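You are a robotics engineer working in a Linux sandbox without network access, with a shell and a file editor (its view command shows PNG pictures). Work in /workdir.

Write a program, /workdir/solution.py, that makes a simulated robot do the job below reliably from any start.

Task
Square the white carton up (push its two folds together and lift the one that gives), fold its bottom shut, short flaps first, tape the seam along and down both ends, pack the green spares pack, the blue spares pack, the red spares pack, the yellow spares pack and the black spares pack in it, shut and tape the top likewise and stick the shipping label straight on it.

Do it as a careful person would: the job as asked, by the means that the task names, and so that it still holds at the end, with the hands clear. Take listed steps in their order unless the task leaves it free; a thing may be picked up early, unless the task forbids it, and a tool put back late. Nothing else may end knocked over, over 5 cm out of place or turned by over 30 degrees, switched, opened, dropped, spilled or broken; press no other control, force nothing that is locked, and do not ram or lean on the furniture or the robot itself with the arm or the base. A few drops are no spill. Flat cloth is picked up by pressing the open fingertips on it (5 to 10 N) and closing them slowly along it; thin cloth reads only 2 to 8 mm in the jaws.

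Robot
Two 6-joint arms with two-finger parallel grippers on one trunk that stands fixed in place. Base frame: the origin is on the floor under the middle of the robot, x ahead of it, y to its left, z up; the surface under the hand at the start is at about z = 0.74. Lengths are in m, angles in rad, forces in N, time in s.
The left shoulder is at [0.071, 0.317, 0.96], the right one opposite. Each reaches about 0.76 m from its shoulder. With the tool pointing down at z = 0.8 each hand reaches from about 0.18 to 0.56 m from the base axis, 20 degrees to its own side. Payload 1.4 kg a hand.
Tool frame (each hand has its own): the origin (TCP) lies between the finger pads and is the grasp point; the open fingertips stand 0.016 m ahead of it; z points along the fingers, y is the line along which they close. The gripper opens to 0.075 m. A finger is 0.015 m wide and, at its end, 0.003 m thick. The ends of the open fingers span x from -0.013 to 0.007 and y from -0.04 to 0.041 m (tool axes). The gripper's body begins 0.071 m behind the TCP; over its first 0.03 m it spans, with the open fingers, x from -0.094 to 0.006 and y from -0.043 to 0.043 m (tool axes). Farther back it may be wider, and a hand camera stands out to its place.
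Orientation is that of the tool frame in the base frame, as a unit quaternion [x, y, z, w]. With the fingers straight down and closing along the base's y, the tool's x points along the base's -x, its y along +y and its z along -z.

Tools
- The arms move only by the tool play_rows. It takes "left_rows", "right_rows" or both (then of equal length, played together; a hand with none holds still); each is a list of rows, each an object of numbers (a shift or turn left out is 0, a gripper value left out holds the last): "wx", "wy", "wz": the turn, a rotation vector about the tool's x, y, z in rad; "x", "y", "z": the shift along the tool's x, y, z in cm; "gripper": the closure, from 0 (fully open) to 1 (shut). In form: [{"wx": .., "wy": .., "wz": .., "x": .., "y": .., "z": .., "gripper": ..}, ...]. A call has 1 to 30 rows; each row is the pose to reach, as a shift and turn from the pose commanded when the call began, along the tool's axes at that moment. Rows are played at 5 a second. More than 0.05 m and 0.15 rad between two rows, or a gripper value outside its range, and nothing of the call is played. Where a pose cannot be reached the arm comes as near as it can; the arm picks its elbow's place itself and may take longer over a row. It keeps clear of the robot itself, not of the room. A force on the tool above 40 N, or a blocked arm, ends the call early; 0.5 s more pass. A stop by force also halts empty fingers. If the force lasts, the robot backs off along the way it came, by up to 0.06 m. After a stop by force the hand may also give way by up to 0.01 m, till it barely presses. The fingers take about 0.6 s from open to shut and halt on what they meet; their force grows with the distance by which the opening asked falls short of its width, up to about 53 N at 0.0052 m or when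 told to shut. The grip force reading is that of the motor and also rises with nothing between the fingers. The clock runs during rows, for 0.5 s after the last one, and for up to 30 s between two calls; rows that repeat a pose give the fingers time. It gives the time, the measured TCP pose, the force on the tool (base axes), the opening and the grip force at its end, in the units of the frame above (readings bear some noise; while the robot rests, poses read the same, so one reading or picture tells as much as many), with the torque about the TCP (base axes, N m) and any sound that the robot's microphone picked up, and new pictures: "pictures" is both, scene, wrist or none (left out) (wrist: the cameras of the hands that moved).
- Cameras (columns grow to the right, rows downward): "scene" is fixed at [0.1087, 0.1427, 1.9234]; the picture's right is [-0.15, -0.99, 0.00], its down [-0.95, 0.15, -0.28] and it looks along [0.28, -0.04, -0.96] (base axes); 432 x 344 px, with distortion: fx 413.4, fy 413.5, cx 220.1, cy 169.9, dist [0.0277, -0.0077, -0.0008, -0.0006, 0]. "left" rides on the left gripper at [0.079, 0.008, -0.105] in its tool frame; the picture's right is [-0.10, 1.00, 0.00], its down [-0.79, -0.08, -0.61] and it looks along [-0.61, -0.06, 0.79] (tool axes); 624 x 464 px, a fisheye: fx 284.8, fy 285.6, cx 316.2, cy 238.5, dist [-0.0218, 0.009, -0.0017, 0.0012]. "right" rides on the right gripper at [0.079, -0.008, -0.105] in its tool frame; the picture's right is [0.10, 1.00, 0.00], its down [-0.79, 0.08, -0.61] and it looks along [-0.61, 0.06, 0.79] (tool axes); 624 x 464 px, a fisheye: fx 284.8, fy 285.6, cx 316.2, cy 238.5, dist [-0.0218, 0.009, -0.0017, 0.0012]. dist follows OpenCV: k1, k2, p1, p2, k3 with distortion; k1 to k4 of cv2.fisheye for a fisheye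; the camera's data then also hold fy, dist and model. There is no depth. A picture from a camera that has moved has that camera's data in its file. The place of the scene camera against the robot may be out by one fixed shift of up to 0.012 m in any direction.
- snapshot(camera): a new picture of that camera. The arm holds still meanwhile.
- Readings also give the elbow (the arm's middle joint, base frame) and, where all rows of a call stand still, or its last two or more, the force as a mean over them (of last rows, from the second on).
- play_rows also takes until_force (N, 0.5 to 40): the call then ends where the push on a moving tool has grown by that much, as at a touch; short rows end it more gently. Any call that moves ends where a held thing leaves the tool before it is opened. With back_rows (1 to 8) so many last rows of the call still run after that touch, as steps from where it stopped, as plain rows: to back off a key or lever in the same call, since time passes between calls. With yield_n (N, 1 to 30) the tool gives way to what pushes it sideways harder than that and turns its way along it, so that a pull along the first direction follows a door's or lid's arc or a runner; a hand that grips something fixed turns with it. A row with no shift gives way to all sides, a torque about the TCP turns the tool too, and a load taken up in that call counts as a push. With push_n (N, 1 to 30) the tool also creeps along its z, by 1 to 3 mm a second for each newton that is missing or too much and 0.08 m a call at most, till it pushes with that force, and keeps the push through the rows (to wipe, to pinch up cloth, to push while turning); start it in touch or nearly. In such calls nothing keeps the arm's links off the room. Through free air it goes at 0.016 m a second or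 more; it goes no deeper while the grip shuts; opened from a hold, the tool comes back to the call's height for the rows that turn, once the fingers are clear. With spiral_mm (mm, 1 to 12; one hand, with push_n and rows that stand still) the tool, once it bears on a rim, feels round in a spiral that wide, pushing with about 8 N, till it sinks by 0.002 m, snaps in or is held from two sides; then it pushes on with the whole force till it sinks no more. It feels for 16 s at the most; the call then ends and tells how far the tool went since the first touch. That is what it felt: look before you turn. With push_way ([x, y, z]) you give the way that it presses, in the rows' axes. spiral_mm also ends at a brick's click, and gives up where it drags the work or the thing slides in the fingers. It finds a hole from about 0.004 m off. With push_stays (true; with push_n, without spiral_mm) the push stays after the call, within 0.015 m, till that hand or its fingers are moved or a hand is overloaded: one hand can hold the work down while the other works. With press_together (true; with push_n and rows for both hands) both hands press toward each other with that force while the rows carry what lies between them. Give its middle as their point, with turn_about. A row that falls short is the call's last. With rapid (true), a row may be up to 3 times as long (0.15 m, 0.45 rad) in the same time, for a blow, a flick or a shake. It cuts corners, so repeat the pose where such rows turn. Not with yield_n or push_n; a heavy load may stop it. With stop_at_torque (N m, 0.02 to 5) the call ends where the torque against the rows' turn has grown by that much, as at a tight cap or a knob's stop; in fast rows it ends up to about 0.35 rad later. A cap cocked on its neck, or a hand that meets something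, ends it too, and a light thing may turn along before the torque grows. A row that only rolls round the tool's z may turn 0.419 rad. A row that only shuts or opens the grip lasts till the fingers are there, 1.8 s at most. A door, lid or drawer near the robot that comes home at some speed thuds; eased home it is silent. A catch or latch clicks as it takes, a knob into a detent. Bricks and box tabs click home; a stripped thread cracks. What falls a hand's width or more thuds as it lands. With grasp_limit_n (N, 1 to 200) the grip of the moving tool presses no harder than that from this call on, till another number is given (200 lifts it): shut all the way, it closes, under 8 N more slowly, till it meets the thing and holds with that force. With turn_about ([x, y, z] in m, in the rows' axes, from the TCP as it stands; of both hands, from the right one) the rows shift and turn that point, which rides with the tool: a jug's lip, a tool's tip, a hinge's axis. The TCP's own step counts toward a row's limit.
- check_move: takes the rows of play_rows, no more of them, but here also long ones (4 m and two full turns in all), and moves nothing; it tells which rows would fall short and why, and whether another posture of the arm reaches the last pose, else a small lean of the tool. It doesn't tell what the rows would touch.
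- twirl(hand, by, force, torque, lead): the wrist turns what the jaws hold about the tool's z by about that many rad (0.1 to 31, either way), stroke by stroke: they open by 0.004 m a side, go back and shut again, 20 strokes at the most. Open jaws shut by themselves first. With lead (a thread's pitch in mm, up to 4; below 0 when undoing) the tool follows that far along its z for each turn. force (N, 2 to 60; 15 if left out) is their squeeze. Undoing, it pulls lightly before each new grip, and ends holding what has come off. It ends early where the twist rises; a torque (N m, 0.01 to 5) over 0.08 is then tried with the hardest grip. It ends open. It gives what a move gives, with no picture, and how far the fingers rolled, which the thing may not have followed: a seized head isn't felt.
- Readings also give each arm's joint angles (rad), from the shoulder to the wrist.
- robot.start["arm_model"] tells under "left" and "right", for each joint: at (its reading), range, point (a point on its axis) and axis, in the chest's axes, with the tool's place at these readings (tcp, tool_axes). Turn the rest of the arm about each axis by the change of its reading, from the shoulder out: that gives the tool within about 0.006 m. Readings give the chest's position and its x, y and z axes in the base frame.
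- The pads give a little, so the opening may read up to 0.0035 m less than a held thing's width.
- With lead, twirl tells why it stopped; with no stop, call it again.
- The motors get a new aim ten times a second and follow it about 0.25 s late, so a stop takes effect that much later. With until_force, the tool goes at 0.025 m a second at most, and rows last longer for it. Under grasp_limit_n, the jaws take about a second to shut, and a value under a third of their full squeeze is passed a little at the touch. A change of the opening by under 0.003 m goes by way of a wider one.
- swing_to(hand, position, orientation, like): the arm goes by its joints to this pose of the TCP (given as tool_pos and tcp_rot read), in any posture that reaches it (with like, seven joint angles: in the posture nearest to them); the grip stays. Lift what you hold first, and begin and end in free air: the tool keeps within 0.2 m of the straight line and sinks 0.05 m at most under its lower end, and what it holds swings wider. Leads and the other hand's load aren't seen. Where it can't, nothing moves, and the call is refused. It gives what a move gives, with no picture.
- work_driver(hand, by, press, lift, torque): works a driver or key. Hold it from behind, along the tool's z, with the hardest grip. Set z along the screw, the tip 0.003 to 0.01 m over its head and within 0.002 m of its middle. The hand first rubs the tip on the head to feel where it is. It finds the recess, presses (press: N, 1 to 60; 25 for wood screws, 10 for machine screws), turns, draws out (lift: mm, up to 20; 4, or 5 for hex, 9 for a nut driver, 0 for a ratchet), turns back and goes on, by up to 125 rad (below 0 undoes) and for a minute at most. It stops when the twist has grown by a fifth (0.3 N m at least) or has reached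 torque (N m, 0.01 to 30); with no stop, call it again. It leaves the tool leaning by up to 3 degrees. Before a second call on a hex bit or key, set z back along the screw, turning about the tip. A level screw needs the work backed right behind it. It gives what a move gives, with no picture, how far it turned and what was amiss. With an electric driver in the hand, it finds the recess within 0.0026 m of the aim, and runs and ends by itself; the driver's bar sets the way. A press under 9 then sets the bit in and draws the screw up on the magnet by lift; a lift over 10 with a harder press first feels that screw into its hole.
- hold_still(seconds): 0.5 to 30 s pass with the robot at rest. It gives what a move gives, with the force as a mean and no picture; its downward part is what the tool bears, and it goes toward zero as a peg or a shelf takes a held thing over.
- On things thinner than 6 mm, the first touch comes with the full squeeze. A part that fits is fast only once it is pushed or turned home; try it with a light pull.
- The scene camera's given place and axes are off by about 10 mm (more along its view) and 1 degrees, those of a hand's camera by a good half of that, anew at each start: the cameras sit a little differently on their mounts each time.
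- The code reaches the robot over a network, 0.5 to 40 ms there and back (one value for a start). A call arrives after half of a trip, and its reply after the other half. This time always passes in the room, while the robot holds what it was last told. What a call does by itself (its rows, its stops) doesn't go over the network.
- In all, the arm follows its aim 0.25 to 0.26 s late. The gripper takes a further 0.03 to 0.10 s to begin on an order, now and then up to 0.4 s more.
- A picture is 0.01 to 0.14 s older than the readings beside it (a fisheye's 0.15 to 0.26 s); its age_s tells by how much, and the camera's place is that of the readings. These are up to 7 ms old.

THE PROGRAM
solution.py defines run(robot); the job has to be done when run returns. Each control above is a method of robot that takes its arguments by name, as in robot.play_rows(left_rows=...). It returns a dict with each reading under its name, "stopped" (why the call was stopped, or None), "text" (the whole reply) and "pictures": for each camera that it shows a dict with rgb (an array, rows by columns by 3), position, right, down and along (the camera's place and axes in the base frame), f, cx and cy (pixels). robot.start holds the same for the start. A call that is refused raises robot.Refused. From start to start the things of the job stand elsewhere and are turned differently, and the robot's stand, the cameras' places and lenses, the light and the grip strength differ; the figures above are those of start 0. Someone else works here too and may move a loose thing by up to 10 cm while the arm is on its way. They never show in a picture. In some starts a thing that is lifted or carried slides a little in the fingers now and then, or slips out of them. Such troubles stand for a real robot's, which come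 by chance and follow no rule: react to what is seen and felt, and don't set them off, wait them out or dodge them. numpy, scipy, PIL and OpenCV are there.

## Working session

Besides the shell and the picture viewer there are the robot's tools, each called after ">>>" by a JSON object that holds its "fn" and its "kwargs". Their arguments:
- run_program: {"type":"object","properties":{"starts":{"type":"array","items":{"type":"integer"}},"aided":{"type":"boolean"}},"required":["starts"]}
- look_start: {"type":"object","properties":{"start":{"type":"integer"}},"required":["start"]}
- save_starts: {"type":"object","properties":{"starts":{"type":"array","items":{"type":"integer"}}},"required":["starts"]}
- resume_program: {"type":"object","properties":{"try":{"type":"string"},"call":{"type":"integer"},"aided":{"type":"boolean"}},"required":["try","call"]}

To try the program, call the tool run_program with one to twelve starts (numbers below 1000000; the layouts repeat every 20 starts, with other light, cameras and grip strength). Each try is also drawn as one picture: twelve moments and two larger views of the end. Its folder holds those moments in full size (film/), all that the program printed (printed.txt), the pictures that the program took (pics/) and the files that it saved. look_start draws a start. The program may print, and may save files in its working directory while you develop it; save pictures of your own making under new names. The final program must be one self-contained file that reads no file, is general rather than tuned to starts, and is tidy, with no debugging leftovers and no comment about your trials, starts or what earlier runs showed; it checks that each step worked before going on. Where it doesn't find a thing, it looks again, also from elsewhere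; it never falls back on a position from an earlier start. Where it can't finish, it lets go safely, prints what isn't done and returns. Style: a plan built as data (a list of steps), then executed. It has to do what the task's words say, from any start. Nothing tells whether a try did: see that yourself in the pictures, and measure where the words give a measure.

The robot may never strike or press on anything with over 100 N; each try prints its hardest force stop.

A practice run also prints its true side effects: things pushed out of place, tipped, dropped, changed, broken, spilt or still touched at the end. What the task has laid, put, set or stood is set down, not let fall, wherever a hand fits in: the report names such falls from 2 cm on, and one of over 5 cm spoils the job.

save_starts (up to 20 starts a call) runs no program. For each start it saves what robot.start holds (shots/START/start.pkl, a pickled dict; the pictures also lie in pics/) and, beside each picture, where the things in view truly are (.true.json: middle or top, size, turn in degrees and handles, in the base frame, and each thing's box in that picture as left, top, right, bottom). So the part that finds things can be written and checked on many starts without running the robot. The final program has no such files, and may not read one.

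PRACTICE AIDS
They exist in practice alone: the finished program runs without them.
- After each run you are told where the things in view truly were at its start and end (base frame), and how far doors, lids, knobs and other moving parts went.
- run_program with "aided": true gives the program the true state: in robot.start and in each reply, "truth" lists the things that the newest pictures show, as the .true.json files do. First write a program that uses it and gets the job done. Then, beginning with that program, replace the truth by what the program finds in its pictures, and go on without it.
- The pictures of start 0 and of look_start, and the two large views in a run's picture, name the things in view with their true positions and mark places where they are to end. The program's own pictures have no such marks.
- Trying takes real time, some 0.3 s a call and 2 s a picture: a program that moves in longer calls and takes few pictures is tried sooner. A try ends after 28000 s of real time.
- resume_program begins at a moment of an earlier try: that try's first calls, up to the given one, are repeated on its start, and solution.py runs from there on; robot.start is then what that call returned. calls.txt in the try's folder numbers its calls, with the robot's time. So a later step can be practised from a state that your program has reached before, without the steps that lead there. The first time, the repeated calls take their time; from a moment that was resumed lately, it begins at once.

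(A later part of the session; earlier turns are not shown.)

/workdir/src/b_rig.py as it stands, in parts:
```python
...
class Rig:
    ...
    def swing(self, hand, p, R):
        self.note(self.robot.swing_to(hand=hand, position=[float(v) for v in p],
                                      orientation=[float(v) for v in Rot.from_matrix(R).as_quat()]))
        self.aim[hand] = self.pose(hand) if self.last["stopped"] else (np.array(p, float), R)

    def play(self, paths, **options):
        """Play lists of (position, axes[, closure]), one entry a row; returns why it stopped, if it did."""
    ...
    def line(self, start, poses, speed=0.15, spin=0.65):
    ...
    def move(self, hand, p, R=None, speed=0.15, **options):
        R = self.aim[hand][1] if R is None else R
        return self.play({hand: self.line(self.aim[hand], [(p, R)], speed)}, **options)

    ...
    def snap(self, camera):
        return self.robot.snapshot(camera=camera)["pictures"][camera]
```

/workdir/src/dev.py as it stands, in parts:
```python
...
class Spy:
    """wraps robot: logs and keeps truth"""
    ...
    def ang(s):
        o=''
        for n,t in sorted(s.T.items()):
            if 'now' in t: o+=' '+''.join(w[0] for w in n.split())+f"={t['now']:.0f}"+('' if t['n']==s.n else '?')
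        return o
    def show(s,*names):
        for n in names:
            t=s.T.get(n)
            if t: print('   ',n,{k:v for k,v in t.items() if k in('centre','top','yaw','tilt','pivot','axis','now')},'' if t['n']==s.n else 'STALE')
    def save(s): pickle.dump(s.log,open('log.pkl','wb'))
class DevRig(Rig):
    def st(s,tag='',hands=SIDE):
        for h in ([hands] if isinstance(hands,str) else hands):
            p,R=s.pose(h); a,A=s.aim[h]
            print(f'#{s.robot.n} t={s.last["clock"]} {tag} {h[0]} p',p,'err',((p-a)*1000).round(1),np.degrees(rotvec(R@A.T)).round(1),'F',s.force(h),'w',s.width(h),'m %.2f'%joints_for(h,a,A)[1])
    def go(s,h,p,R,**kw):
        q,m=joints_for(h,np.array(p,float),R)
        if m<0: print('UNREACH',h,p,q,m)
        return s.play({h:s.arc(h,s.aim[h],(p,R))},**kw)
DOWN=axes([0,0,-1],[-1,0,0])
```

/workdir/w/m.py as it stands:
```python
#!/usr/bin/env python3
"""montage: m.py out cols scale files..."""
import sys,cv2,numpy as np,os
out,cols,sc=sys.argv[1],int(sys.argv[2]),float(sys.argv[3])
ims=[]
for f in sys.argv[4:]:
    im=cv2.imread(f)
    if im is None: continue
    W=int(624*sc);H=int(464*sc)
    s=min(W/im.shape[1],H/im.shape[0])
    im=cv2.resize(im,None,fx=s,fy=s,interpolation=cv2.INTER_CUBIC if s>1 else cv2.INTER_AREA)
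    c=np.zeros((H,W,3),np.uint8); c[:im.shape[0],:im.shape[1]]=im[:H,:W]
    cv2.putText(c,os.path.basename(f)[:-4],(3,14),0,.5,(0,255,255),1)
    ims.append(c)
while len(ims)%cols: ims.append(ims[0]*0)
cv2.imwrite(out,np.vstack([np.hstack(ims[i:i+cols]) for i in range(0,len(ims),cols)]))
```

View /workdir/w/a.png

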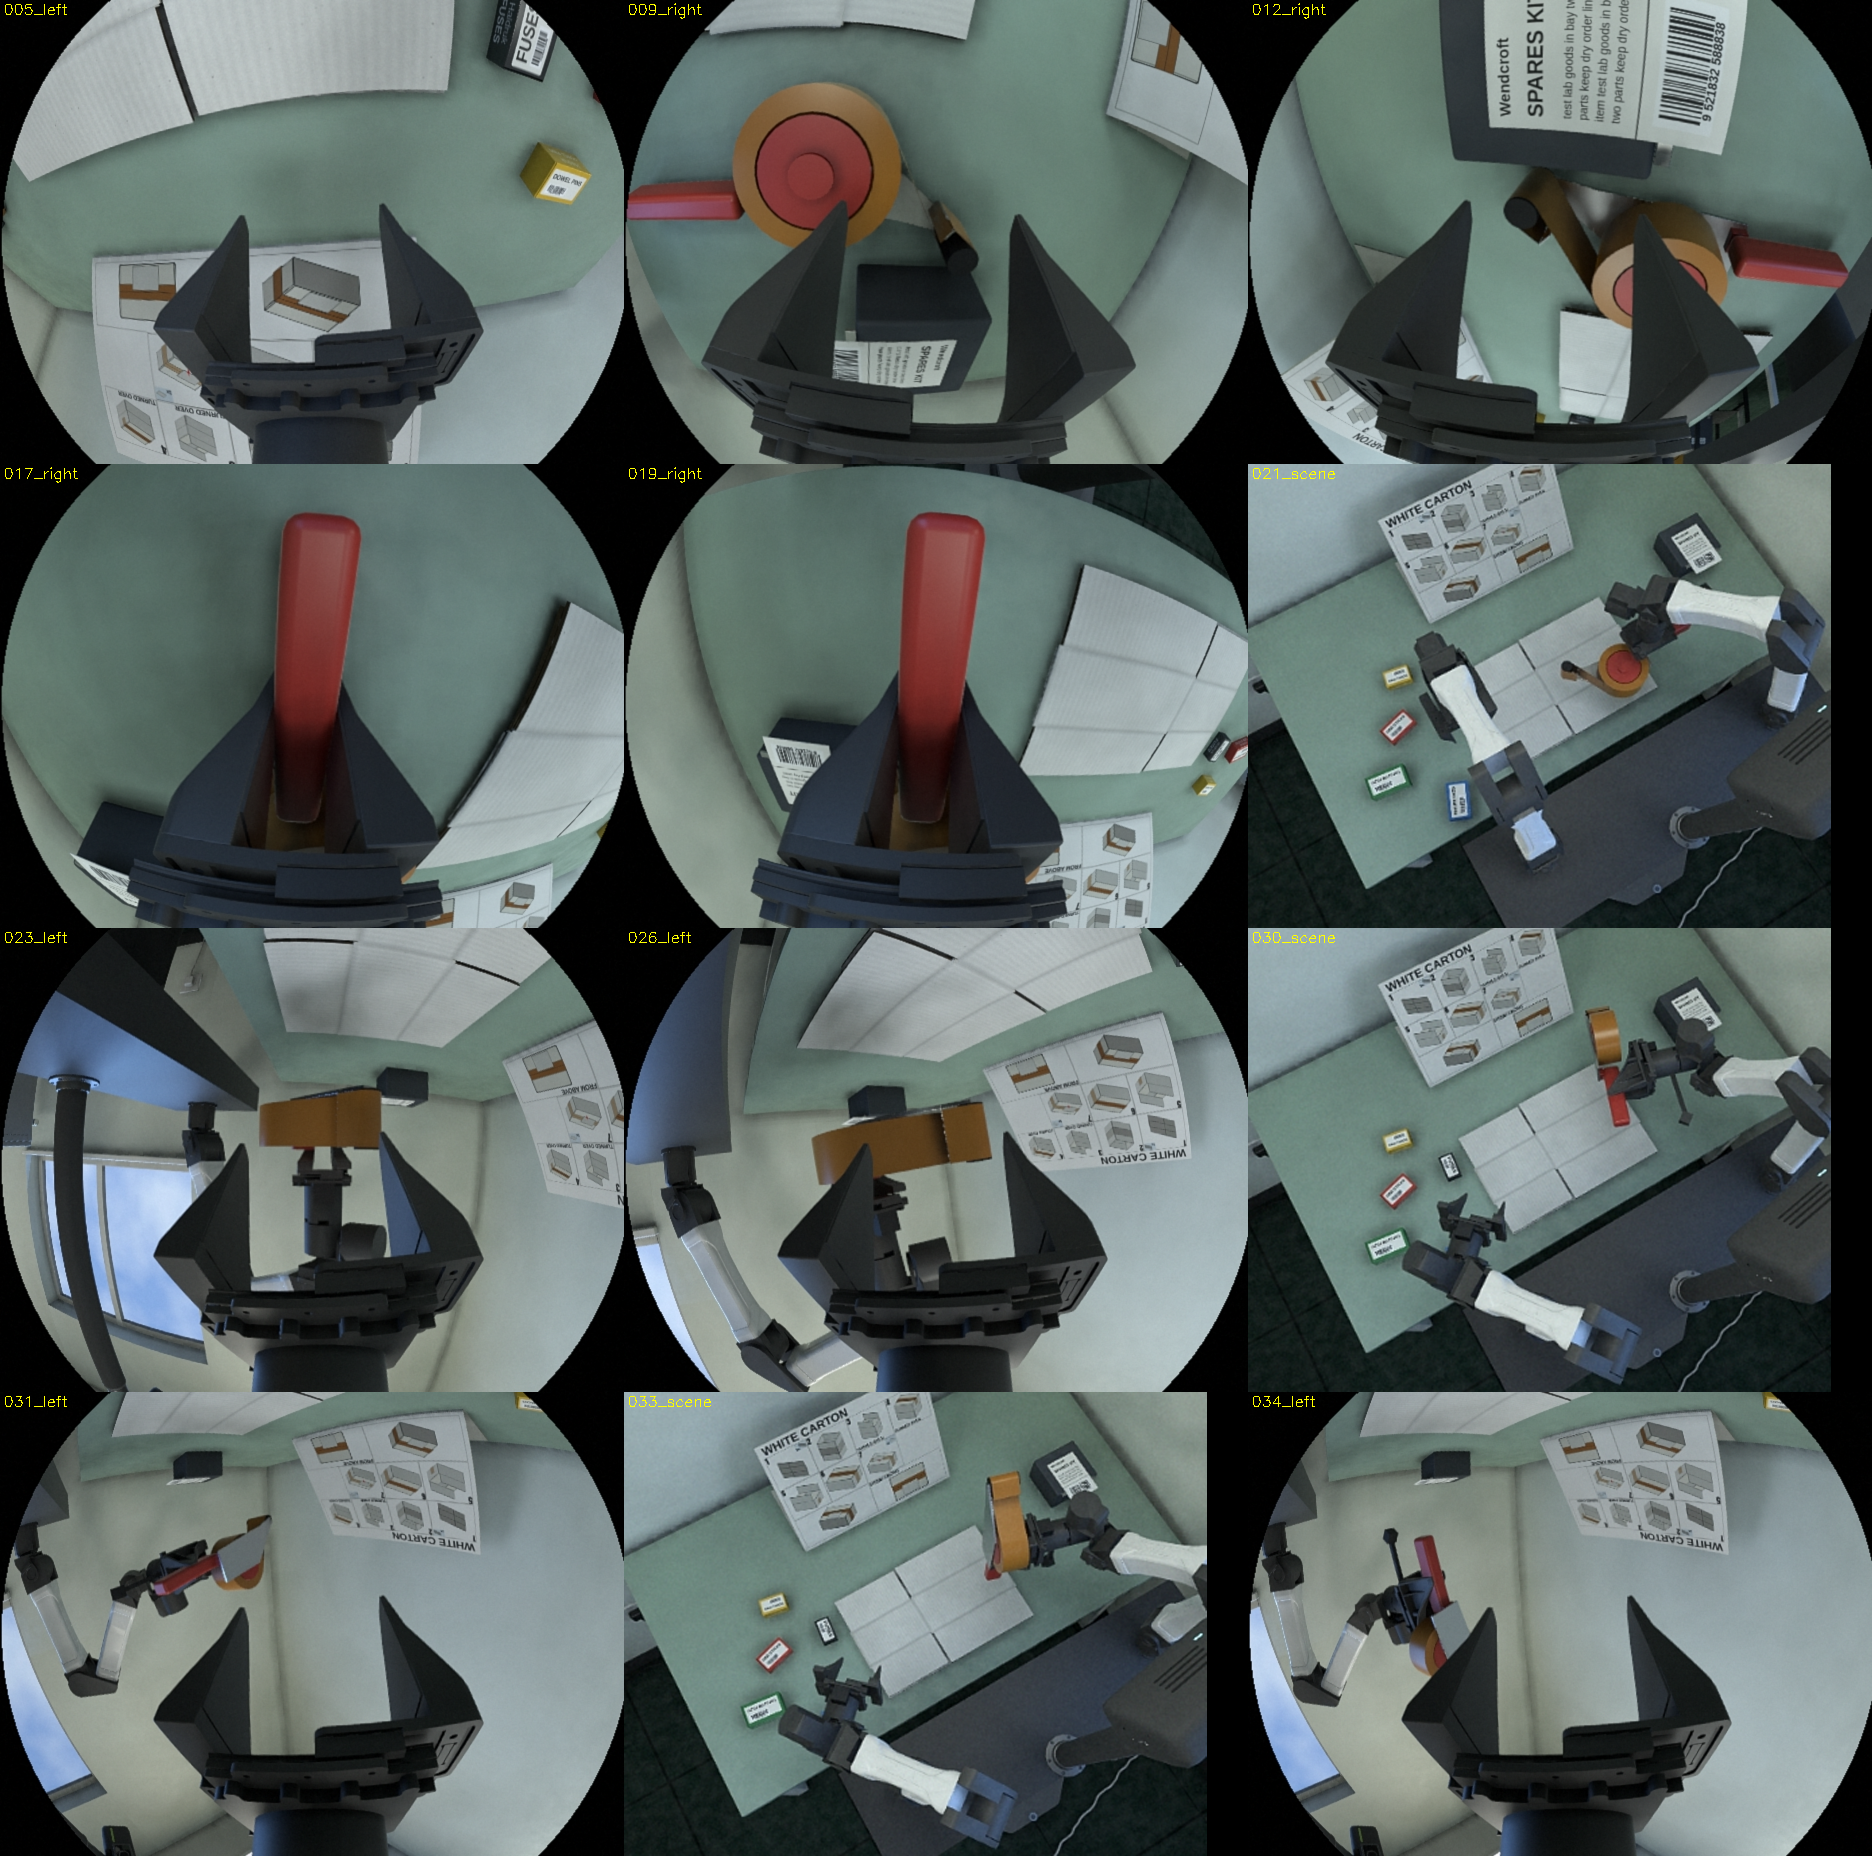

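```bash
cd /workdir; cat > w/c.py <<'E'
#!/usr/bin/env python3
"""crops: c.py out cols size file:x:y:half[:rot] ..."""
import sys,cv2,numpy as np,os
out,cols,S=sys.argv[1],int(sys.argv[2]),int(sys.argv[3]); ims=[]
for a in sys.argv[4:]:
    f,x,y,h,*r=a.split(':'); im=cv2.imread(f); x,y,h=float(x),float(y),float(h); s=S/2/h
    c=cv2.warpAffine(im,np.array([[s,0,S/2-s*x],[0,s,S/2-s*y]]),(S,S),flags=cv2.INTER_CUBIC)
    c=(255*(c/255.)**.7).astype(np.uint8)
    if r: c=c[::-1,::-1].copy()
    cv2.putText(c,os.path.basename(f)[:-4],(3,14),0,.5,(0,255,255),1); ims.append(c)
while len(ims)%cols: ims.append(ims[0]*0)
cv2.imwrite(out,np.vstack([np.hstack(ims[i:i+cols]) for i in range(0,len(ims),cols)]))
E
chmod +x w/c.py; p=runs/004_start19/pics; w/c.py w/a.png 3 500 $p/009_right.png:315:225:55 $p/012_right.png:300:205:55 $p/026_left.png:330:205:50 $p/031_left.png:230:160:50 runs/003_start7/pics/006_right.png:295:235:50 $p/026_left.png:465:165:110:r
```

```text
(no output)
```

View /workdir/w/a.png

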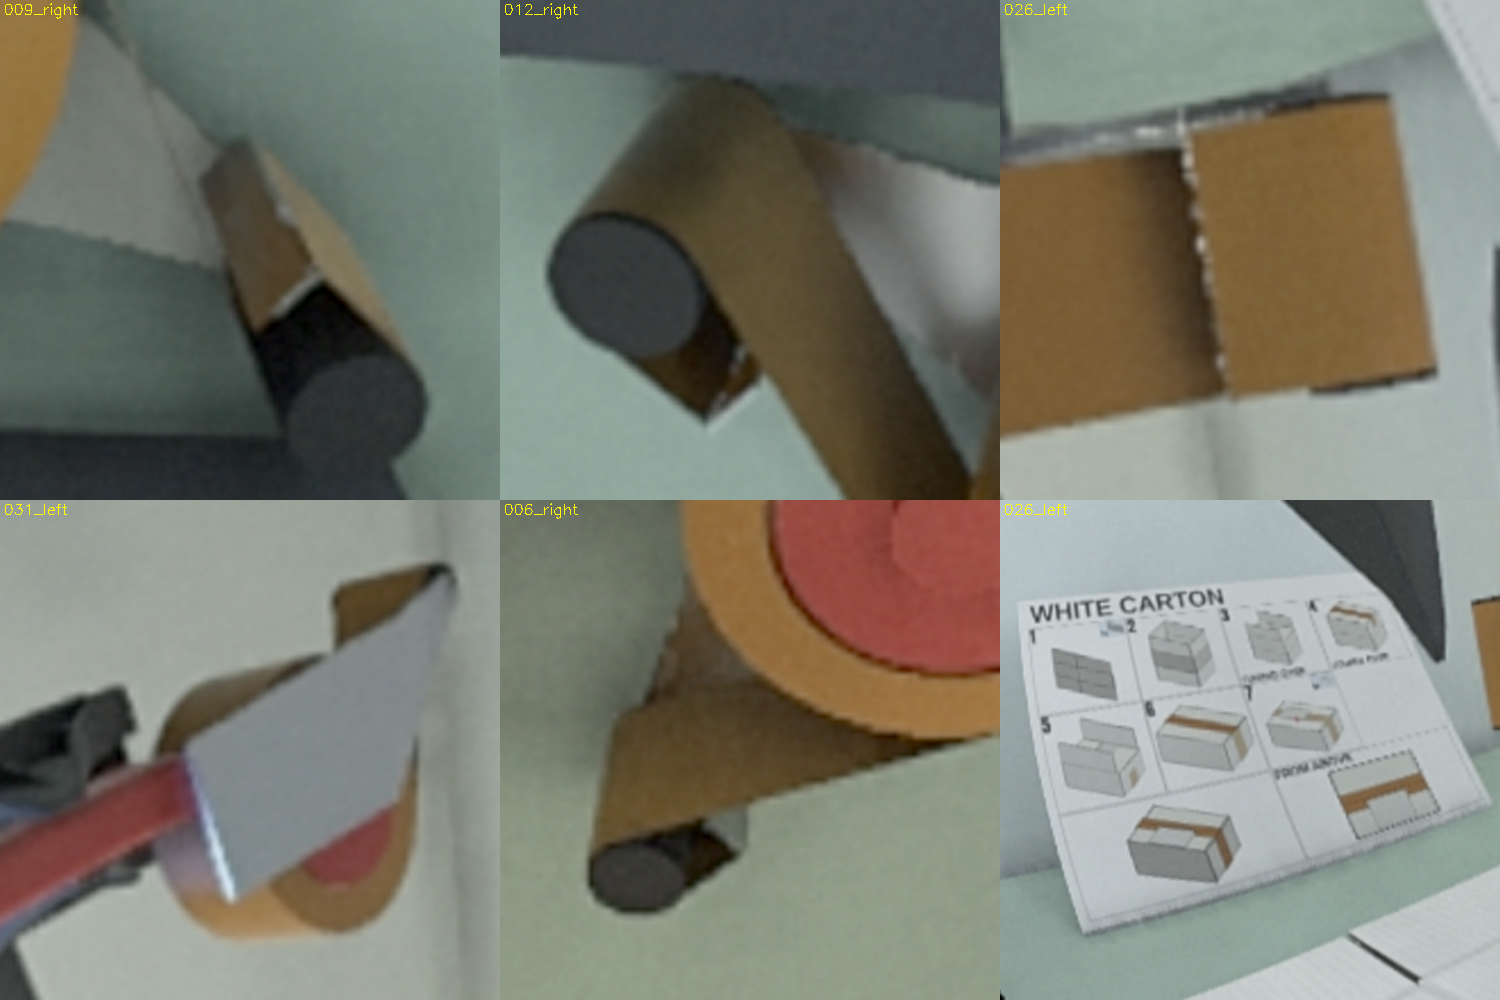

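```bash
cd /workdir; cat > solution.py <<'E'
import sys; sys.path.insert(0,'/workdir/src')
from dev import *
def run(robot):
    S=Spy(robot); g=DevRig(S)
    g.swing('right',[0.3,-0.3,0.95],DOWN); g.swing('left',[0.3,0.4,0.95],DOWN)
    g.snap('scene')
    RL=rx(rad(-40))@DOWN; RR=rx(rad(25))@DOWN
    g.play({'left':[(*g.aim['left'],1)],'right':[(*g.aim['right'],1)]})
    def tcp(tip,R): return np.array(tip)-0.016*R[:,2]
    g.go('left',tcp([0.39,0.275,0.80],RL),RL); g.go('right',tcp([0.40,-0.165,0.8],RR),RR); g.st()
    g.move('left',tcp([0.39,0.275,0.742],RL),speed=.05); g.move('right',tcp([0.40,-0.165,0.742],RR),speed=.05); g.st(); g.snap('left'); g.snap('right')
    g.move('left',tcp([0.39,0.263,0.742],RL),speed=.05); g.st('','left'); print(S.ang()); S.show('left wall')
    g.move('right',tcp([0.40,-0.146,0.742],RR),speed=.02); g.st(); print(S.ang()); S.show('left wall'); g.snap('right')
    def at(a,r=0.162): return np.array([0.40,0.02-r*np.cos(rad(a)),0.738+r*np.sin(rad(a))])
    for a in [6,12,20,30,45,60,75,90]:
        g.move('right',tcp(at(a),RR),speed=.04); g.st(str(a),'right'); print(S.ang()); S.show('left wall')
        if a in(20,60,90): g.snap('scene'); g.snap('right')
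    for a in [80,70,60,45,30]:
        g.move('right',tcp(at(a),RR),speed=.06); g.st(str(a),'right'); print(S.ang())
    g.snap('scene')
    S.save(); print(time.time()-S.t0)
E
```

```text
(no output)
```

>>> {"fn": "run_program", "kwargs": {"starts": [19], "aided": true}}

```text
start 19: the program ran to its end; ended at 31 s after 33 calls; force stops 0; side effects: ship carton is still touched; picture: runs/005_start19/film.png
truly, at the start (base frame, m): white carton middle [0.4, 0.14, 0.742], turned -90.0 degrees; spares pack middle [0.382, 0.518, 0.76], turned -97.0 degrees; white carton inside top [0.355, 0.14, 0.828], turned -90.0 degrees; spares pack middle [0.264, 0.4, 0.756], turned -23.0 degrees; spares pack middle [0.488, 0.441, 0.753], turned -74.0 degrees; spares pack middle [0.598, 0.386, 0.755], turned 80.0 degrees; spares pack middle [0.48, 0.308, 0.752], turned 174.0 degrees; shipping label middle [0.505, -0.405, 0.815], turned -90.0 degrees; white carton back bottom flap middle [0.306, -0.03, 0.752], turned to 0.0 degrees (shut 90.0, open 0.0); white carton back wall middle [0.4, -0.03, 0.752], turned to 178.0 degrees (shut 90.0, open 0.0); white carton front bottom flap middle [0.306, 0.14, 0.742], turned to 0.0 degrees (shut 90.0, open 0.0); white carton left bottom flap middle [0.31, 0.175, 0.749], turned to 0.0 degrees (shut 90.0, open 0.0); white carton back top flap middle [0.494, -0.03, 0.752], turned to 0.0 degrees (shut 90.0, open 0.0); white carton left wall middle [0.4, 0.175, 0.749], turned to 2.0 degrees (shut 90.0, open 0.0); white carton front top flap middle [0.494, 0.14, 0.742], turned to 0.0 degrees (shut 90.0, open 0.0); white carton left top flap middle [0.49, 0.175, 0.749], turned to 0.0 degrees (shut 90.0, open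 0.0)
truly, at the end (base frame, m): white carton middle [0.4, 0.14, 0.744], turned -90.0 degrees; spares pack middle [0.382, 0.518, 0.76], turned -97.0 degrees; white carton inside top [0.355, 0.139, 0.83], turned -90.0 degrees; spares pack middle [0.264, 0.4, 0.756], turned -23.0 degrees; spares pack middle [0.488, 0.441, 0.753], turned -74.0 degrees; spares pack middle [0.598, 0.386, 0.755], turned 80.0 degrees; spares pack middle [0.48, 0.308, 0.752], turned 174.0 degrees; shipping label middle [0.505, -0.405, 0.815], turned -90.0 degrees; white carton left wall middle [0.4, 0.175, 0.751], turned to 2.0 degrees (shut 90.0, open 0.0); white carton right wall middle [0.4, -0.065, 0.743], turned to 2.0 degrees (shut 90.0, open 0.0); white carton left bottom flap middle [0.31, 0.175, 0.751], turned to 0.0 degrees (shut 90.0, open 0.0); white carton back wall middle [0.4, -0.03, 0.751], turned to 178.0 degrees (shut 90.0, open 0.0); white carton left top flap middle [0.49, 0.175, 0.751], turned to 0.0 degrees (shut 90.0, open 0.0); white carton right bottom flap middle [0.31, -0.065, 0.743], turned to -0.0 degrees (shut 90.0, open 0.0); red tape gun middle [0.413, -0.26, 0.769], turned 1.0 degrees; white carton front bottom flap middle [0.306, 0.14, 0.744], turned to -0.0 degrees (shut 90.0, open 0.0)
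truly, parts that move: white carton back bottom flap turns from 90 (shut) to 0 (open) degrees: 0 at the start, 0 to 0 on the way, 0 at the end; white carton back wall turns from 90 (shut) to 0 (open) degrees: 178 at the start, 178 to 178 on the way, 178 at the end; white carton front bottom flap turns from 90 (shut) to 0 (open) degrees: 0 at the start, 0 to 0 on the way, -0 at the end; white carton left bottom flap turns from 90 (shut) to 0 (open) degrees: 0 at the start, 0 to 0 on the way, 0 at the end; white carton back top flap turns from 90 (shut) to 0 (open) degrees: 0 at the start, 0 to 0 on the way, 0 at the end; white carton left wall turns from 90 (shut) to 0 (open) degrees: 2 at the start, 2 to 2 on the way, 2 at the end; white carton front top flap turns from 90 (shut) to 0 (open) degrees: 0 at the start, 0 to 0 on the way, -0 at the end; white carton left top flap turns from 90 (shut) to 0 (open) degrees: 0 at the start, 0 to 0 on the way, 0 at the end
=0 bw=178 fbf=-0? ftf=0? lbf=0 ltf=0 lw=2 rbf=0 rw=2
    left wall {'centre': [0.4, 0.175, 0.751], 'axis': [-1.0, 0.0, 0.0], 'pivot': [0.4, 0.09, 0.751], 'now': 2.0} 
#19 t=17.6 30 r p [ 0.4   -0.127  0.832] err [-0.5  0.3 -1.6] [ 0.4 -0.3  0.5] F [ 0.6 -0.1 -2.1] w 0.0 m 0.82
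 bbf=0? btf=0? bw=178 fbf=-0 ftf=0? lbf=0 ltf=0 lw=2 rbf=-0 rw=2
    left wall {'centre': [0.4, 0.175, 0.751], 'axis': [-1.0, 0.0, 0.0], 'pivot': [0.4, 0.09, 0.751], 'now': 2.0} 
#20 t=19.4 45 r p [ 0.4   -0.101  0.865] err [-0.4  0.  -2.4] [ 0.4 -0.2  0.5] F [ 1.1  0.2 -1.8] w 0.0 m 0.72
 bbf=0? btf=0 bw=178 fbf=-0 ftf=0? lbf=0 ltf=0 lw=2 rbf=-0 rw=2
    left wall {'centre': [0.4, 0.175, 0.751], 'axis': [-1.0, 0.0, 0.0], 'pivot': [0.4, 0.09, 0.751], 'now': 2.0} 
#21 t=21.1 60 r p [ 0.401 -0.067  0.893] err [ 0.8  1.3 -0.2] [ 0.7 -0.6  0.6] F [-3.5 -1.2 -1. ] w 0.0 m 0.65
 bbf=0? btf=0 bw=178 fbf=-0 ftf=-0 lbf=0 ltf=0 lw=2 rbf=-0? rw=2
    left wall {'centre': [0.4, 0.175, 0.751], 'axis': [-1.0, 0.0, 0.0], 'pivot': [0.4, 0.09, 0.751], 'now': 2.0} 
#24 t=22.9 75 r p [ 0.401 -0.028  0.91 ] err [1.2 1.  1.5] [ 0.7 -0.6  0.6] F [-4.2 -3.6 -0.6] w 0.0 m 0.59
 bbf=0 btf=0 bw=178 fbf=-0 ftf=-0 lbf=0 ltf=0 lw=2 rbf=-0? rw=2?
    left wall {'centre': [0.4, 0.175, 0.751], 'axis': [-1.0, 0.0, 0.0], 'pivot': [0.4, 0.09, 0.751], 'now': 2.0} 
#25 t=24.6 90 r p [0.401 0.014 0.917] err [1.1 1.  2.1] [ 0.7 -0.6  0.7] F [-4.4 -4.1 -0.4] w 0.0 m 0.56
 bbf=0 btf=0 bw=178 fbf=-0 ftf=-0 lbf=0 ltf=0 lw=2 rbf=-0? rw=2?
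    left wall {'centre': [0.4, 0.175, 0.751], 'axis': [-1.0, 0.0, 0.0], 'pivot': [0.4, 0.09, 0.751], 'now': 2.0} 
#28 t=25.8 80 r p [ 0.4   -0.015  0.91 ] err [-0.2 -0.4 -1.5] [-0.6  0.7 -0.7] F [5.1 3.  1.1] w 0.0 m 0.58
 bbf=0 btf=0 bw=178 fbf=-0 ftf=-0 lbf=0 ltf=0 lw=2 rbf=-0? rw=2?
#29 t=26.9 70 r p [ 0.399 -0.044  0.901] err [-1.1 -1.6 -3.3] [-1.2  0.6 -0.7] F [5.2 1.8 0. ] w 0.0 m 0.61
 bbf=0 btf=0 bw=178 fbf=-0 ftf=-0 lbf=0 ltf=0 lw=2 rbf=-0? rw=2?
#30 t=28.1 60 r p [ 0.398 -0.069  0.89 ] err [-2.  -0.8 -2.6] [-1.1  0.6 -0.7] F [ 4.2  1.7 -0.5] w 0.0 m 0.65
 bbf=0 btf=0 bw=178 fbf=-0 ftf=-0 lbf=0 ltf=0 lw=2 rbf=-0? rw=2?
#31 t=29.4 45 r p [ 0.398 -0.104  0.866] err [-2.4 -2.4 -1.5] [-1.1  0.7 -0.7] F [ 4.8  0.8 -1.1] w 0.0 m 0.72
 bbf=0 btf=0 bw=178 fbf=-0 ftf=-0 lbf=0 ltf=0 lw=2 rbf=-0? rw=2?
#32 t=30.8 30 r p [ 0.399 -0.128  0.835] err [-1.4 -0.6  1.7] [-0.9  0.4 -0.6] F [-0.4  0.3  1.4] w 0.0 m 0.82
 bbf=0 btf=0 bw=178 fbf=-0 ftf=-0? lbf=0 ltf=0 lw=2 rbf=-0? rw=2?
28.16880202293396
```

```bash
cd /workdir; head -22 runs/005_start19/printed.txt | cut -c1-170; p=runs/005_start19/pics; w/m.py w/a.png 3 .8 $(ls $p/*.png | tail -n +5 | head -6)
```

```text
#6 t=7.0  l p [0.389 0.288 0.813] err [-1.1  2.8  0.4] [ 0.8 -0.1 -0.6] F [-0.9  0.4  1. ] w 0.0 m 0.62
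#6 t=7.0  r p [ 0.395 -0.178  0.815] err [-4.6 -6.  -0. ] [-1.7  0.3  0.7] F [-3.   0.1 -0.5] w 0.0 m 0.84
#8 t=10.4  l p [0.389 0.287 0.755] err [-1.   1.8  0.9] [ 0.6 -0.  -0.4] F [-1.2 -0.9  2.1] w 0.0 m 0.78
#8 t=10.4  r p [ 0.397 -0.16   0.77 ] err [-3.  11.5 14. ] [4.3 0.6 0.5] F [-1.8  1.9 16.9] w 0.0 m 1.02
#11 t=11.4  l p [0.387 0.276 0.753] err [-3.3  2.9 -0.8] [ 0.6  0.6 -0.5] F [ 1.6  1.2 -1.2] w 0.0 m 0.82
 bbf=0? btf=0? bw=178 fbf=0 ftf=0? lbf=0 ltf=0 lw=2 rbf=-0 rw=2
    left wall {'centre': [0.4, 0.175, 0.749], 'axis': [-1.0, 0.0, 0.0], 'pivot': [0.4, 0.09, 0.75], 'now': 2.0} 
#12 t=13.0  l p [0.387 0.275 0.754] err [-2.7  2.  -0.7] [ 0.6  0.6 -0.3] F [1.8 3.  0.6] w 0.0 m 0.82
#12 t=13.0  r p [ 0.399 -0.149  0.763] err [-1.   3.8  6.2] [ 2.  -0.2  0.9] F [-3.1  0.4  5.3] w 0.0 m 1.04
 bbf=0? btf=0 bw=178 fbf=0? ftf=0? lbf=0 ltf=0 lw=2 rbf=-0 rw=2
    left wall {'centre': [0.4, 0.175, 0.754], 'axis': [-1.0, 0.0, 0.0], 'pivot': [0.4, 0.09, 0.752], 'now': 2.0} 
#14 t=13.9 6 r p [ 0.4   -0.147  0.767] err [-0.3  0.4 -2.5] [ 0.7 -0.1  0.4] F [-0.2 -0.8 -1.9] w 0.0 m 1.01
 bbf=0? btf=0 bw=178 fbf=0? ftf=0? lbf=0 ltf=0 lw=2 rbf=0 rw=2
    left wall {'centre': [0.4, 0.175, 0.752], 'axis': [-1.0, 0.0, 0.0], 'pivot': [0.4, 0.09, 0.751], 'now': 2.0} 
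#15 t=15.1 12 r p [ 0.4   -0.146  0.783] err [ 0.1 -0.6 -2.8] [ 0.4 -0.2  0.5] F [ 1.5  0.1 -2.5] w 0.0 m 0.96
 bbf=0? btf=0? bw=178 fbf=-0 ftf=0? lbf=0 ltf=0 lw=2 rbf=0 rw=2
    left wall {'centre': [0.4, 0.175, 0.751], 'axis': [-1.0, 0.0, 0.0], 'pivot': [0.4, 0.09, 0.751], 'now': 2.0} 
#16 t=16.2 20 r p [ 0.401 -0.138  0.805] err [ 0.8  1.1 -2.9] [ 0.4 -0.3  0.5] F [ 0.5 -0.7 -2.2] w 0.0 m 0.89
 bbf=0? btf=0 bw=178 fbf=-0? ftf=0? lbf=0 ltf=0 lw=2 rbf=0 rw=2
    left wall {'centre': [0.4, 0.175, 0.751], 'axis': [-1.0, 0.0, 0.0], 'pivot': [0.4, 0.09, 0.751], 'now': 2.0} 
#19 t=17.6 30 r p [ 0.4   -0.127  0.832] err [-0.5  0.3 -1.6] [ 0.4 -0.3  0.5] F [ 0.6 -0.1 -2.1] w 0.0 m 0.82
 bbf=0? btf=0? bw=178 fbf=-0 ftf=0? lbf=0 ltf=0 lw=2 rbf=-0 rw=2
```

View /workdir/w/a.png

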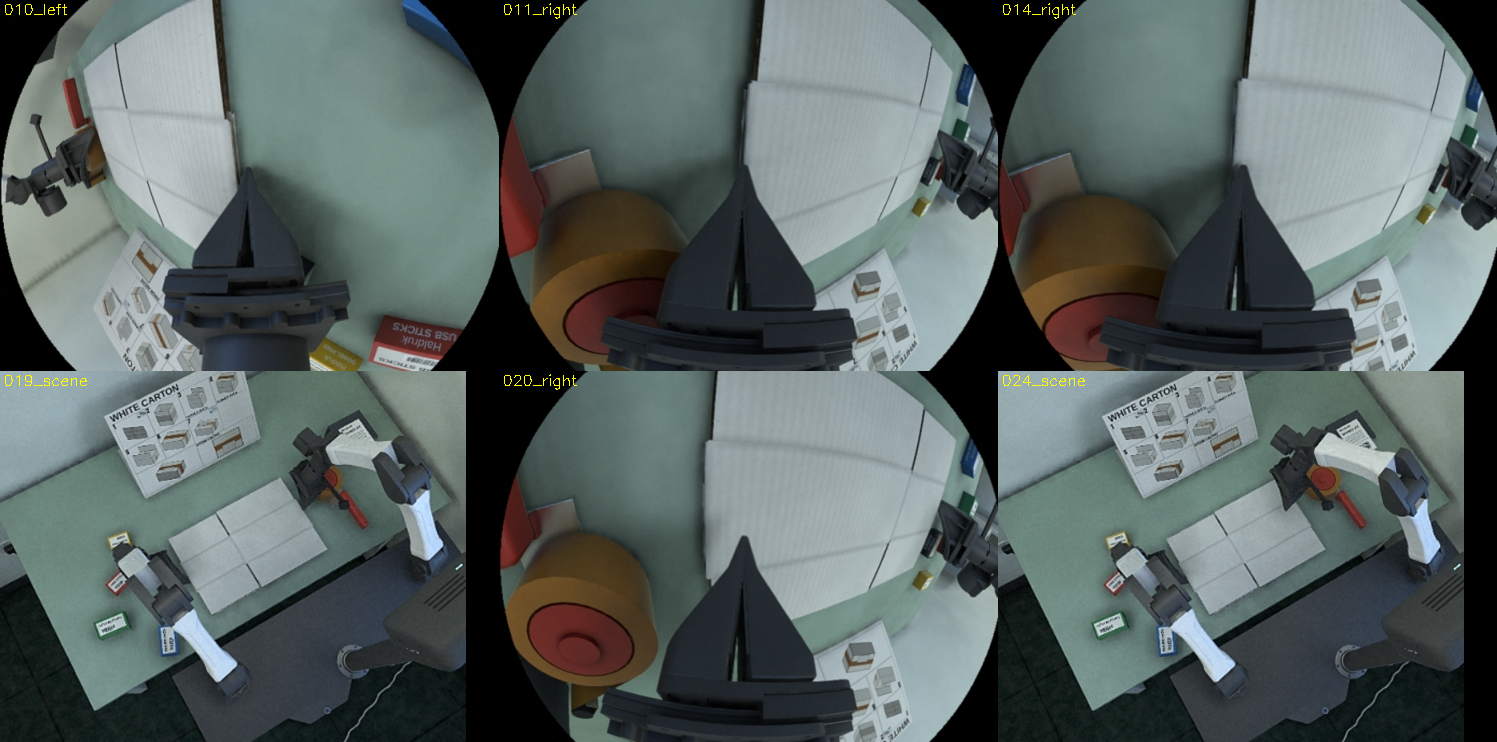

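```bash
cd /workdir; cat > src/c_cam.py <<'E'
from a_base import *


class Camera:
    """A picture with its lens and its place in the base frame."""

    def __init__(self, picture):
        self.rgb = np.ascontiguousarray(picture["rgb"])
        self.p = np.array(picture["position"], float)
        u, _, vt = np.linalg.svd(np.c_[picture["right"], picture["down"], picture["along"]])
        self.R = u @ vt
        self.f = np.array([picture["f"], picture.get("fy", picture["f"])])
        self.c = np.array([picture["cx"], picture["cy"]])
        self.k = np.r_[picture.get("dist", []), np.zeros(5)][:5]
        self.fisheye = picture.get("model") == "fisheye"

    def pixels(self, points):
        v = (np.asarray(points, float) - self.p) @ self.R
        k = self.k
        if self.fisheye:
            r = np.hypot(v[..., 0], v[..., 1]) + 1e-12
            t = np.arctan2(r, v[..., 2])
            t2 = t * t
            n = v[..., :2] * (t * (1 + t2 * (k[0] + t2 * (k[1] + t2 * (k[2] + t2 * k[3])))) / r)[..., None]
        else:
            x, y = v[..., 0] / v[..., 2], v[..., 1] / v[..., 2]
            r2 = x * x + y * y
            s = 1 + r2 * (k[0] + r2 * (k[1] + r2 * k[4]))
            n = np.stack([x * s + 2 * k[2] * x * y + k[3] * (r2 + 2 * x * x),
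                          y * s + 2 * k[3] * x * y + k[2] * (r2 + 2 * y * y)], -1)
        return n * self.f + self.c

    def rays(self, pixels):
        pixels = np.asarray(pixels, float)
        n = ((pixels - self.c) / self.f).reshape(-1, 2)
        k = self.k
        if self.fisheye:
            d = np.linalg.norm(n, axis=1) + 1e-12
            t = d
            for _ in range(6):
                t2 = t * t
                t = d / (1 + t2 * (k[0] + t2 * (k[1] + t2 * (k[2] + t2 * k[3]))))
            v = np.c_[n * (np.sin(t) / d)[:, None], np.cos(t)]
        else:
            v = np.c_[cv2.undistortPoints(n[:, None], np.eye(3), k)[:, 0], np.ones(len(n))]
            v /= np.linalg.norm(v, axis=1)[:, None]
        return (v @ self.R.T).reshape(pixels.shape[:-1] + (3,))

    def on_level(self, pixels, z):
        d = self.rays(pixels)
        return self.p + d * ((z - self.p[2]) / d[..., 2])[..., None]

    def sample(self, points, image=None):
        uv = self.pixels(points).astype(np.float32)
        return cv2.remap(self.rgb if image is None else image, uv[..., 0], uv[..., 1], cv2.INTER_LINEAR)
E
cat > w/ortho.py <<'E'
import sys; sys.path.insert(0,'/workdir/src')
from c_cam import *
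import pickle
ims=[]
for i in range(20):
    c=Camera(pickle.load(open(f'/workdir/shots/{i}/start.pkl','rb'))['pictures']['scene'])
    X,Y=np.meshgrid(np.arange(0.95,0.05,-1/300),np.arange(0.8,-0.7,-1/300),indexing='ij')
    im=c.sample(np.dstack([X,Y,X*0+0.745]))[...,::-1].copy()
    for x in np.arange(0.1,0.95,0.1):
        for y in np.arange(-0.6,0.8,0.1): cv2.circle(im,(round((0.8-y)*300),round((0.95-x)*300)),2 if abs(y)<.01 or abs(x-.3)<.01 else 1,(0,0,255),-1)
    cv2.putText(im,str(i),(3,18),0,.6,(0,255,255),2)
    ims.append(im)
cv2.imwrite('/workdir/w/a.png',np.vstack([np.hstack(ims[r*4:r*4+4]) for r in range(5)]))
E
python3 w/ortho.py
```

```text
(no output)
```

View /workdir/w/a.png

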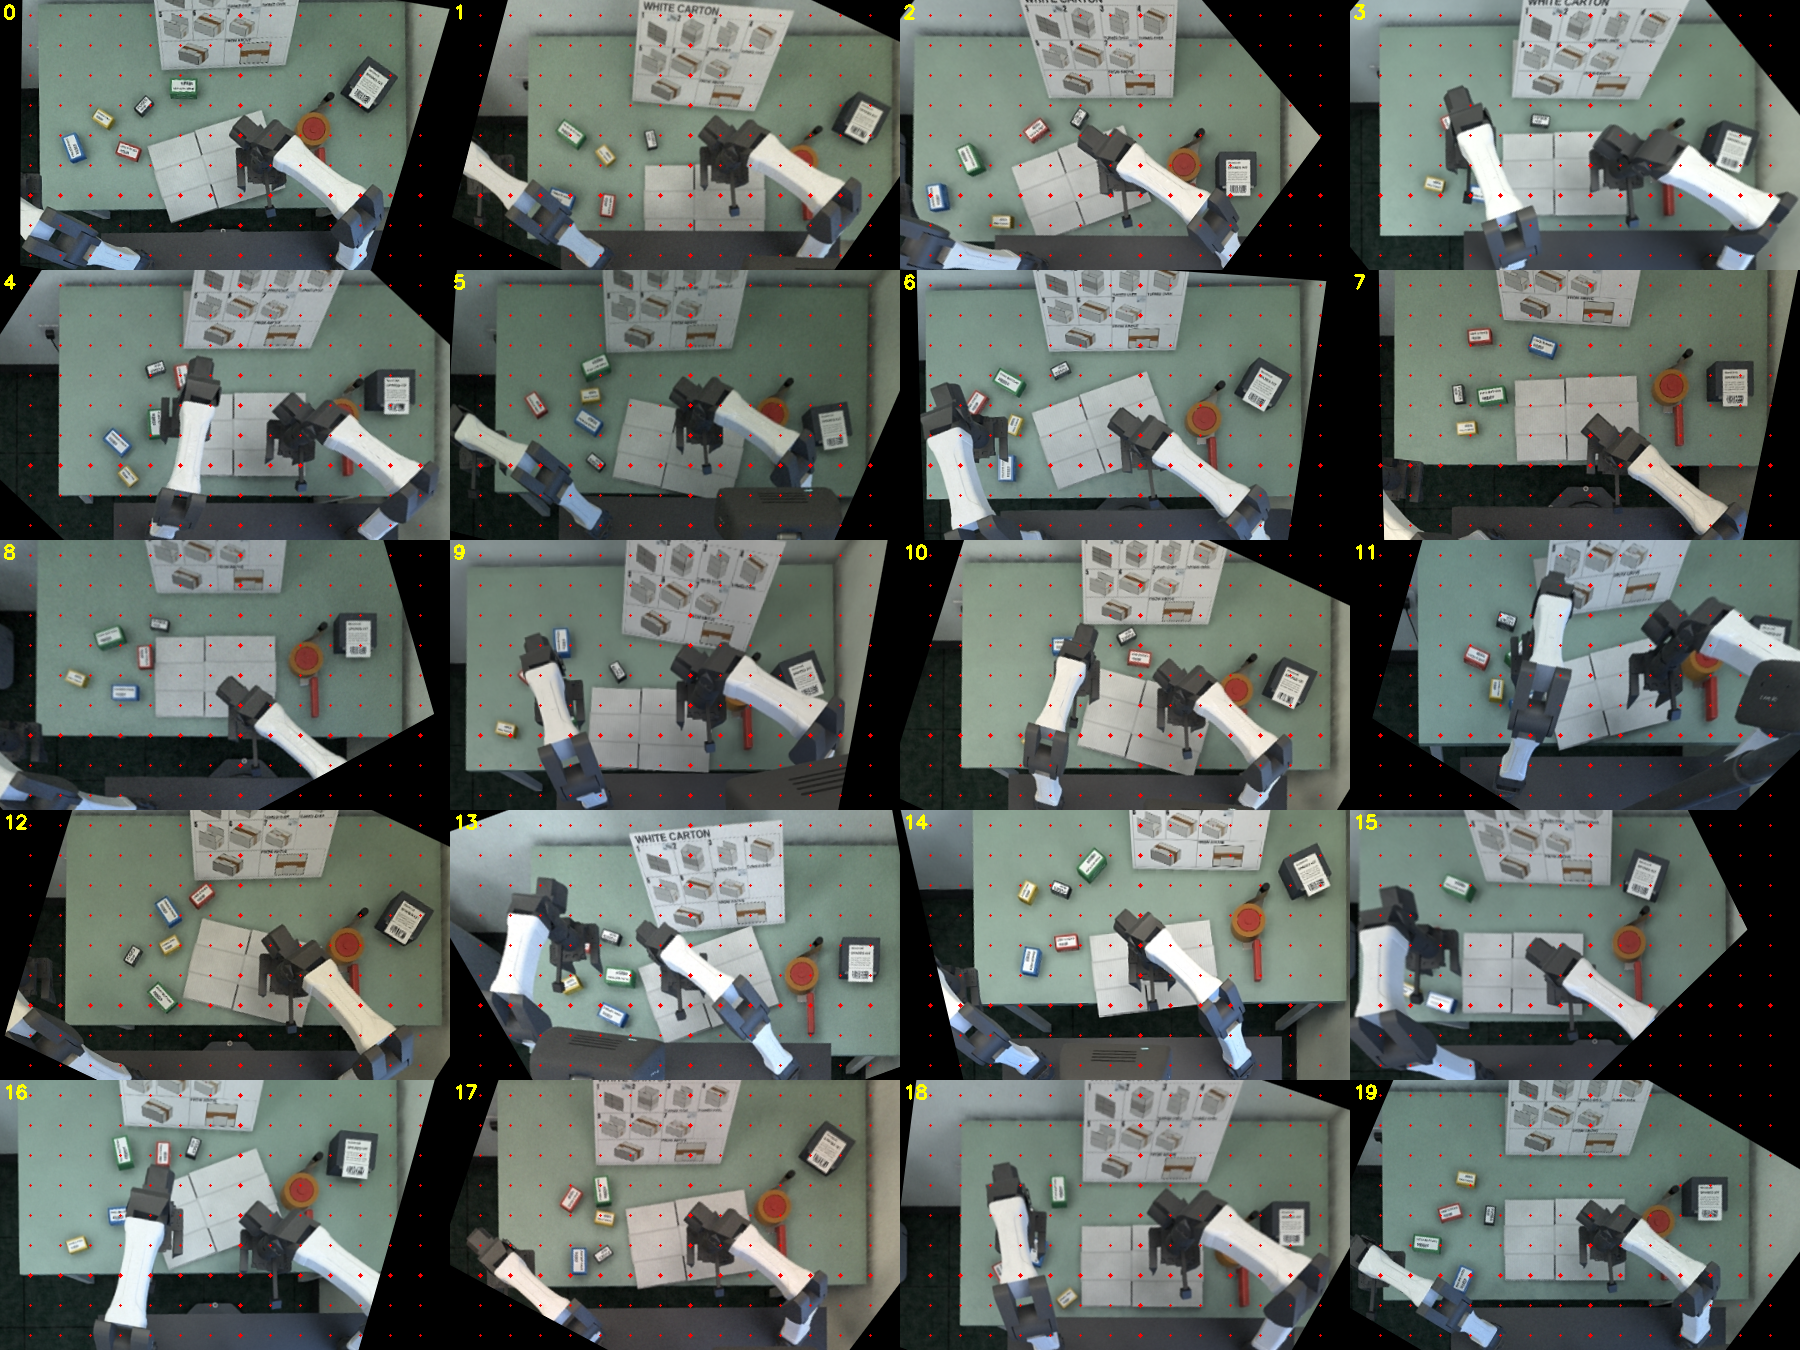

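```bash
cd /workdir; cat > solution.py <<'E'
import sys; sys.path.insert(0,'/workdir/src')
from dev import *
def run(robot):
    S=Spy(robot); g=DevRig(S)
    g.swing('right',[0.3,-0.3,0.95],DOWN); g.swing('left',[0.3,0.4,0.95],DOWN)
    g.snap('scene')
    RL=rx(rad(-5))@ry(rad(-20))@DOWN; RR=rx(rad(20))@ry(rad(-35))@DOWN
    g.play({'left':[(*g.aim['left'],1)],'right':[(*g.aim['right'],1)]})
    def tcp(tip,R): return np.array(tip)-0.016*R[:,2]
    X=0.385
    g.go('left',tcp([X,0.275,0.80],RL),RL); g.go('right',tcp([X,-0.162,0.8],RR),RR); g.st()
    g.move('left',tcp([X,0.275,0.741],RL),speed=.05); g.move('right',tcp([X,-0.162,0.742],RR),speed=.05); g.st()
    g.move('left',tcp([X,0.256,0.741],RL),speed=.05); g.st('','left'); print(S.ang()); S.show('left wall')
    g.move('right',tcp([X,-0.140,0.742],RR),speed=.02); g.st(); print(S.ang()); S.show('left wall'); g.snap('right')
    def at(a,r=0.162): return np.array([X,0.02-r*np.cos(rad(a)),0.738+r*np.sin(rad(a))])
    def step(a):
        R=rx(rad(-np.clip(a-35,5,55)))@ry(rad(-20))@DOWN
        g.play({'right':g.line(g.aim['right'],[(tcp(at(a),RR),RR)],.04),'left':g.line(g.aim['left'],[(tcp([X,0.256+min(a,60)/6000,0.743],R),R)],.04)})
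        g.st(str(a),'right'); print(S.ang(),S.T['left wall']['pivot'])
    for a in [6,12,20,30,45,60,75,90]:
        step(a)
        if a in(20,60,90): g.snap('scene'); g.snap('right')
    for a in [80,70,60,45,30]: step(a)
    g.snap('scene')
    S.save(); print(time.time()-S.t0)
E
```

```text
(no output)
```

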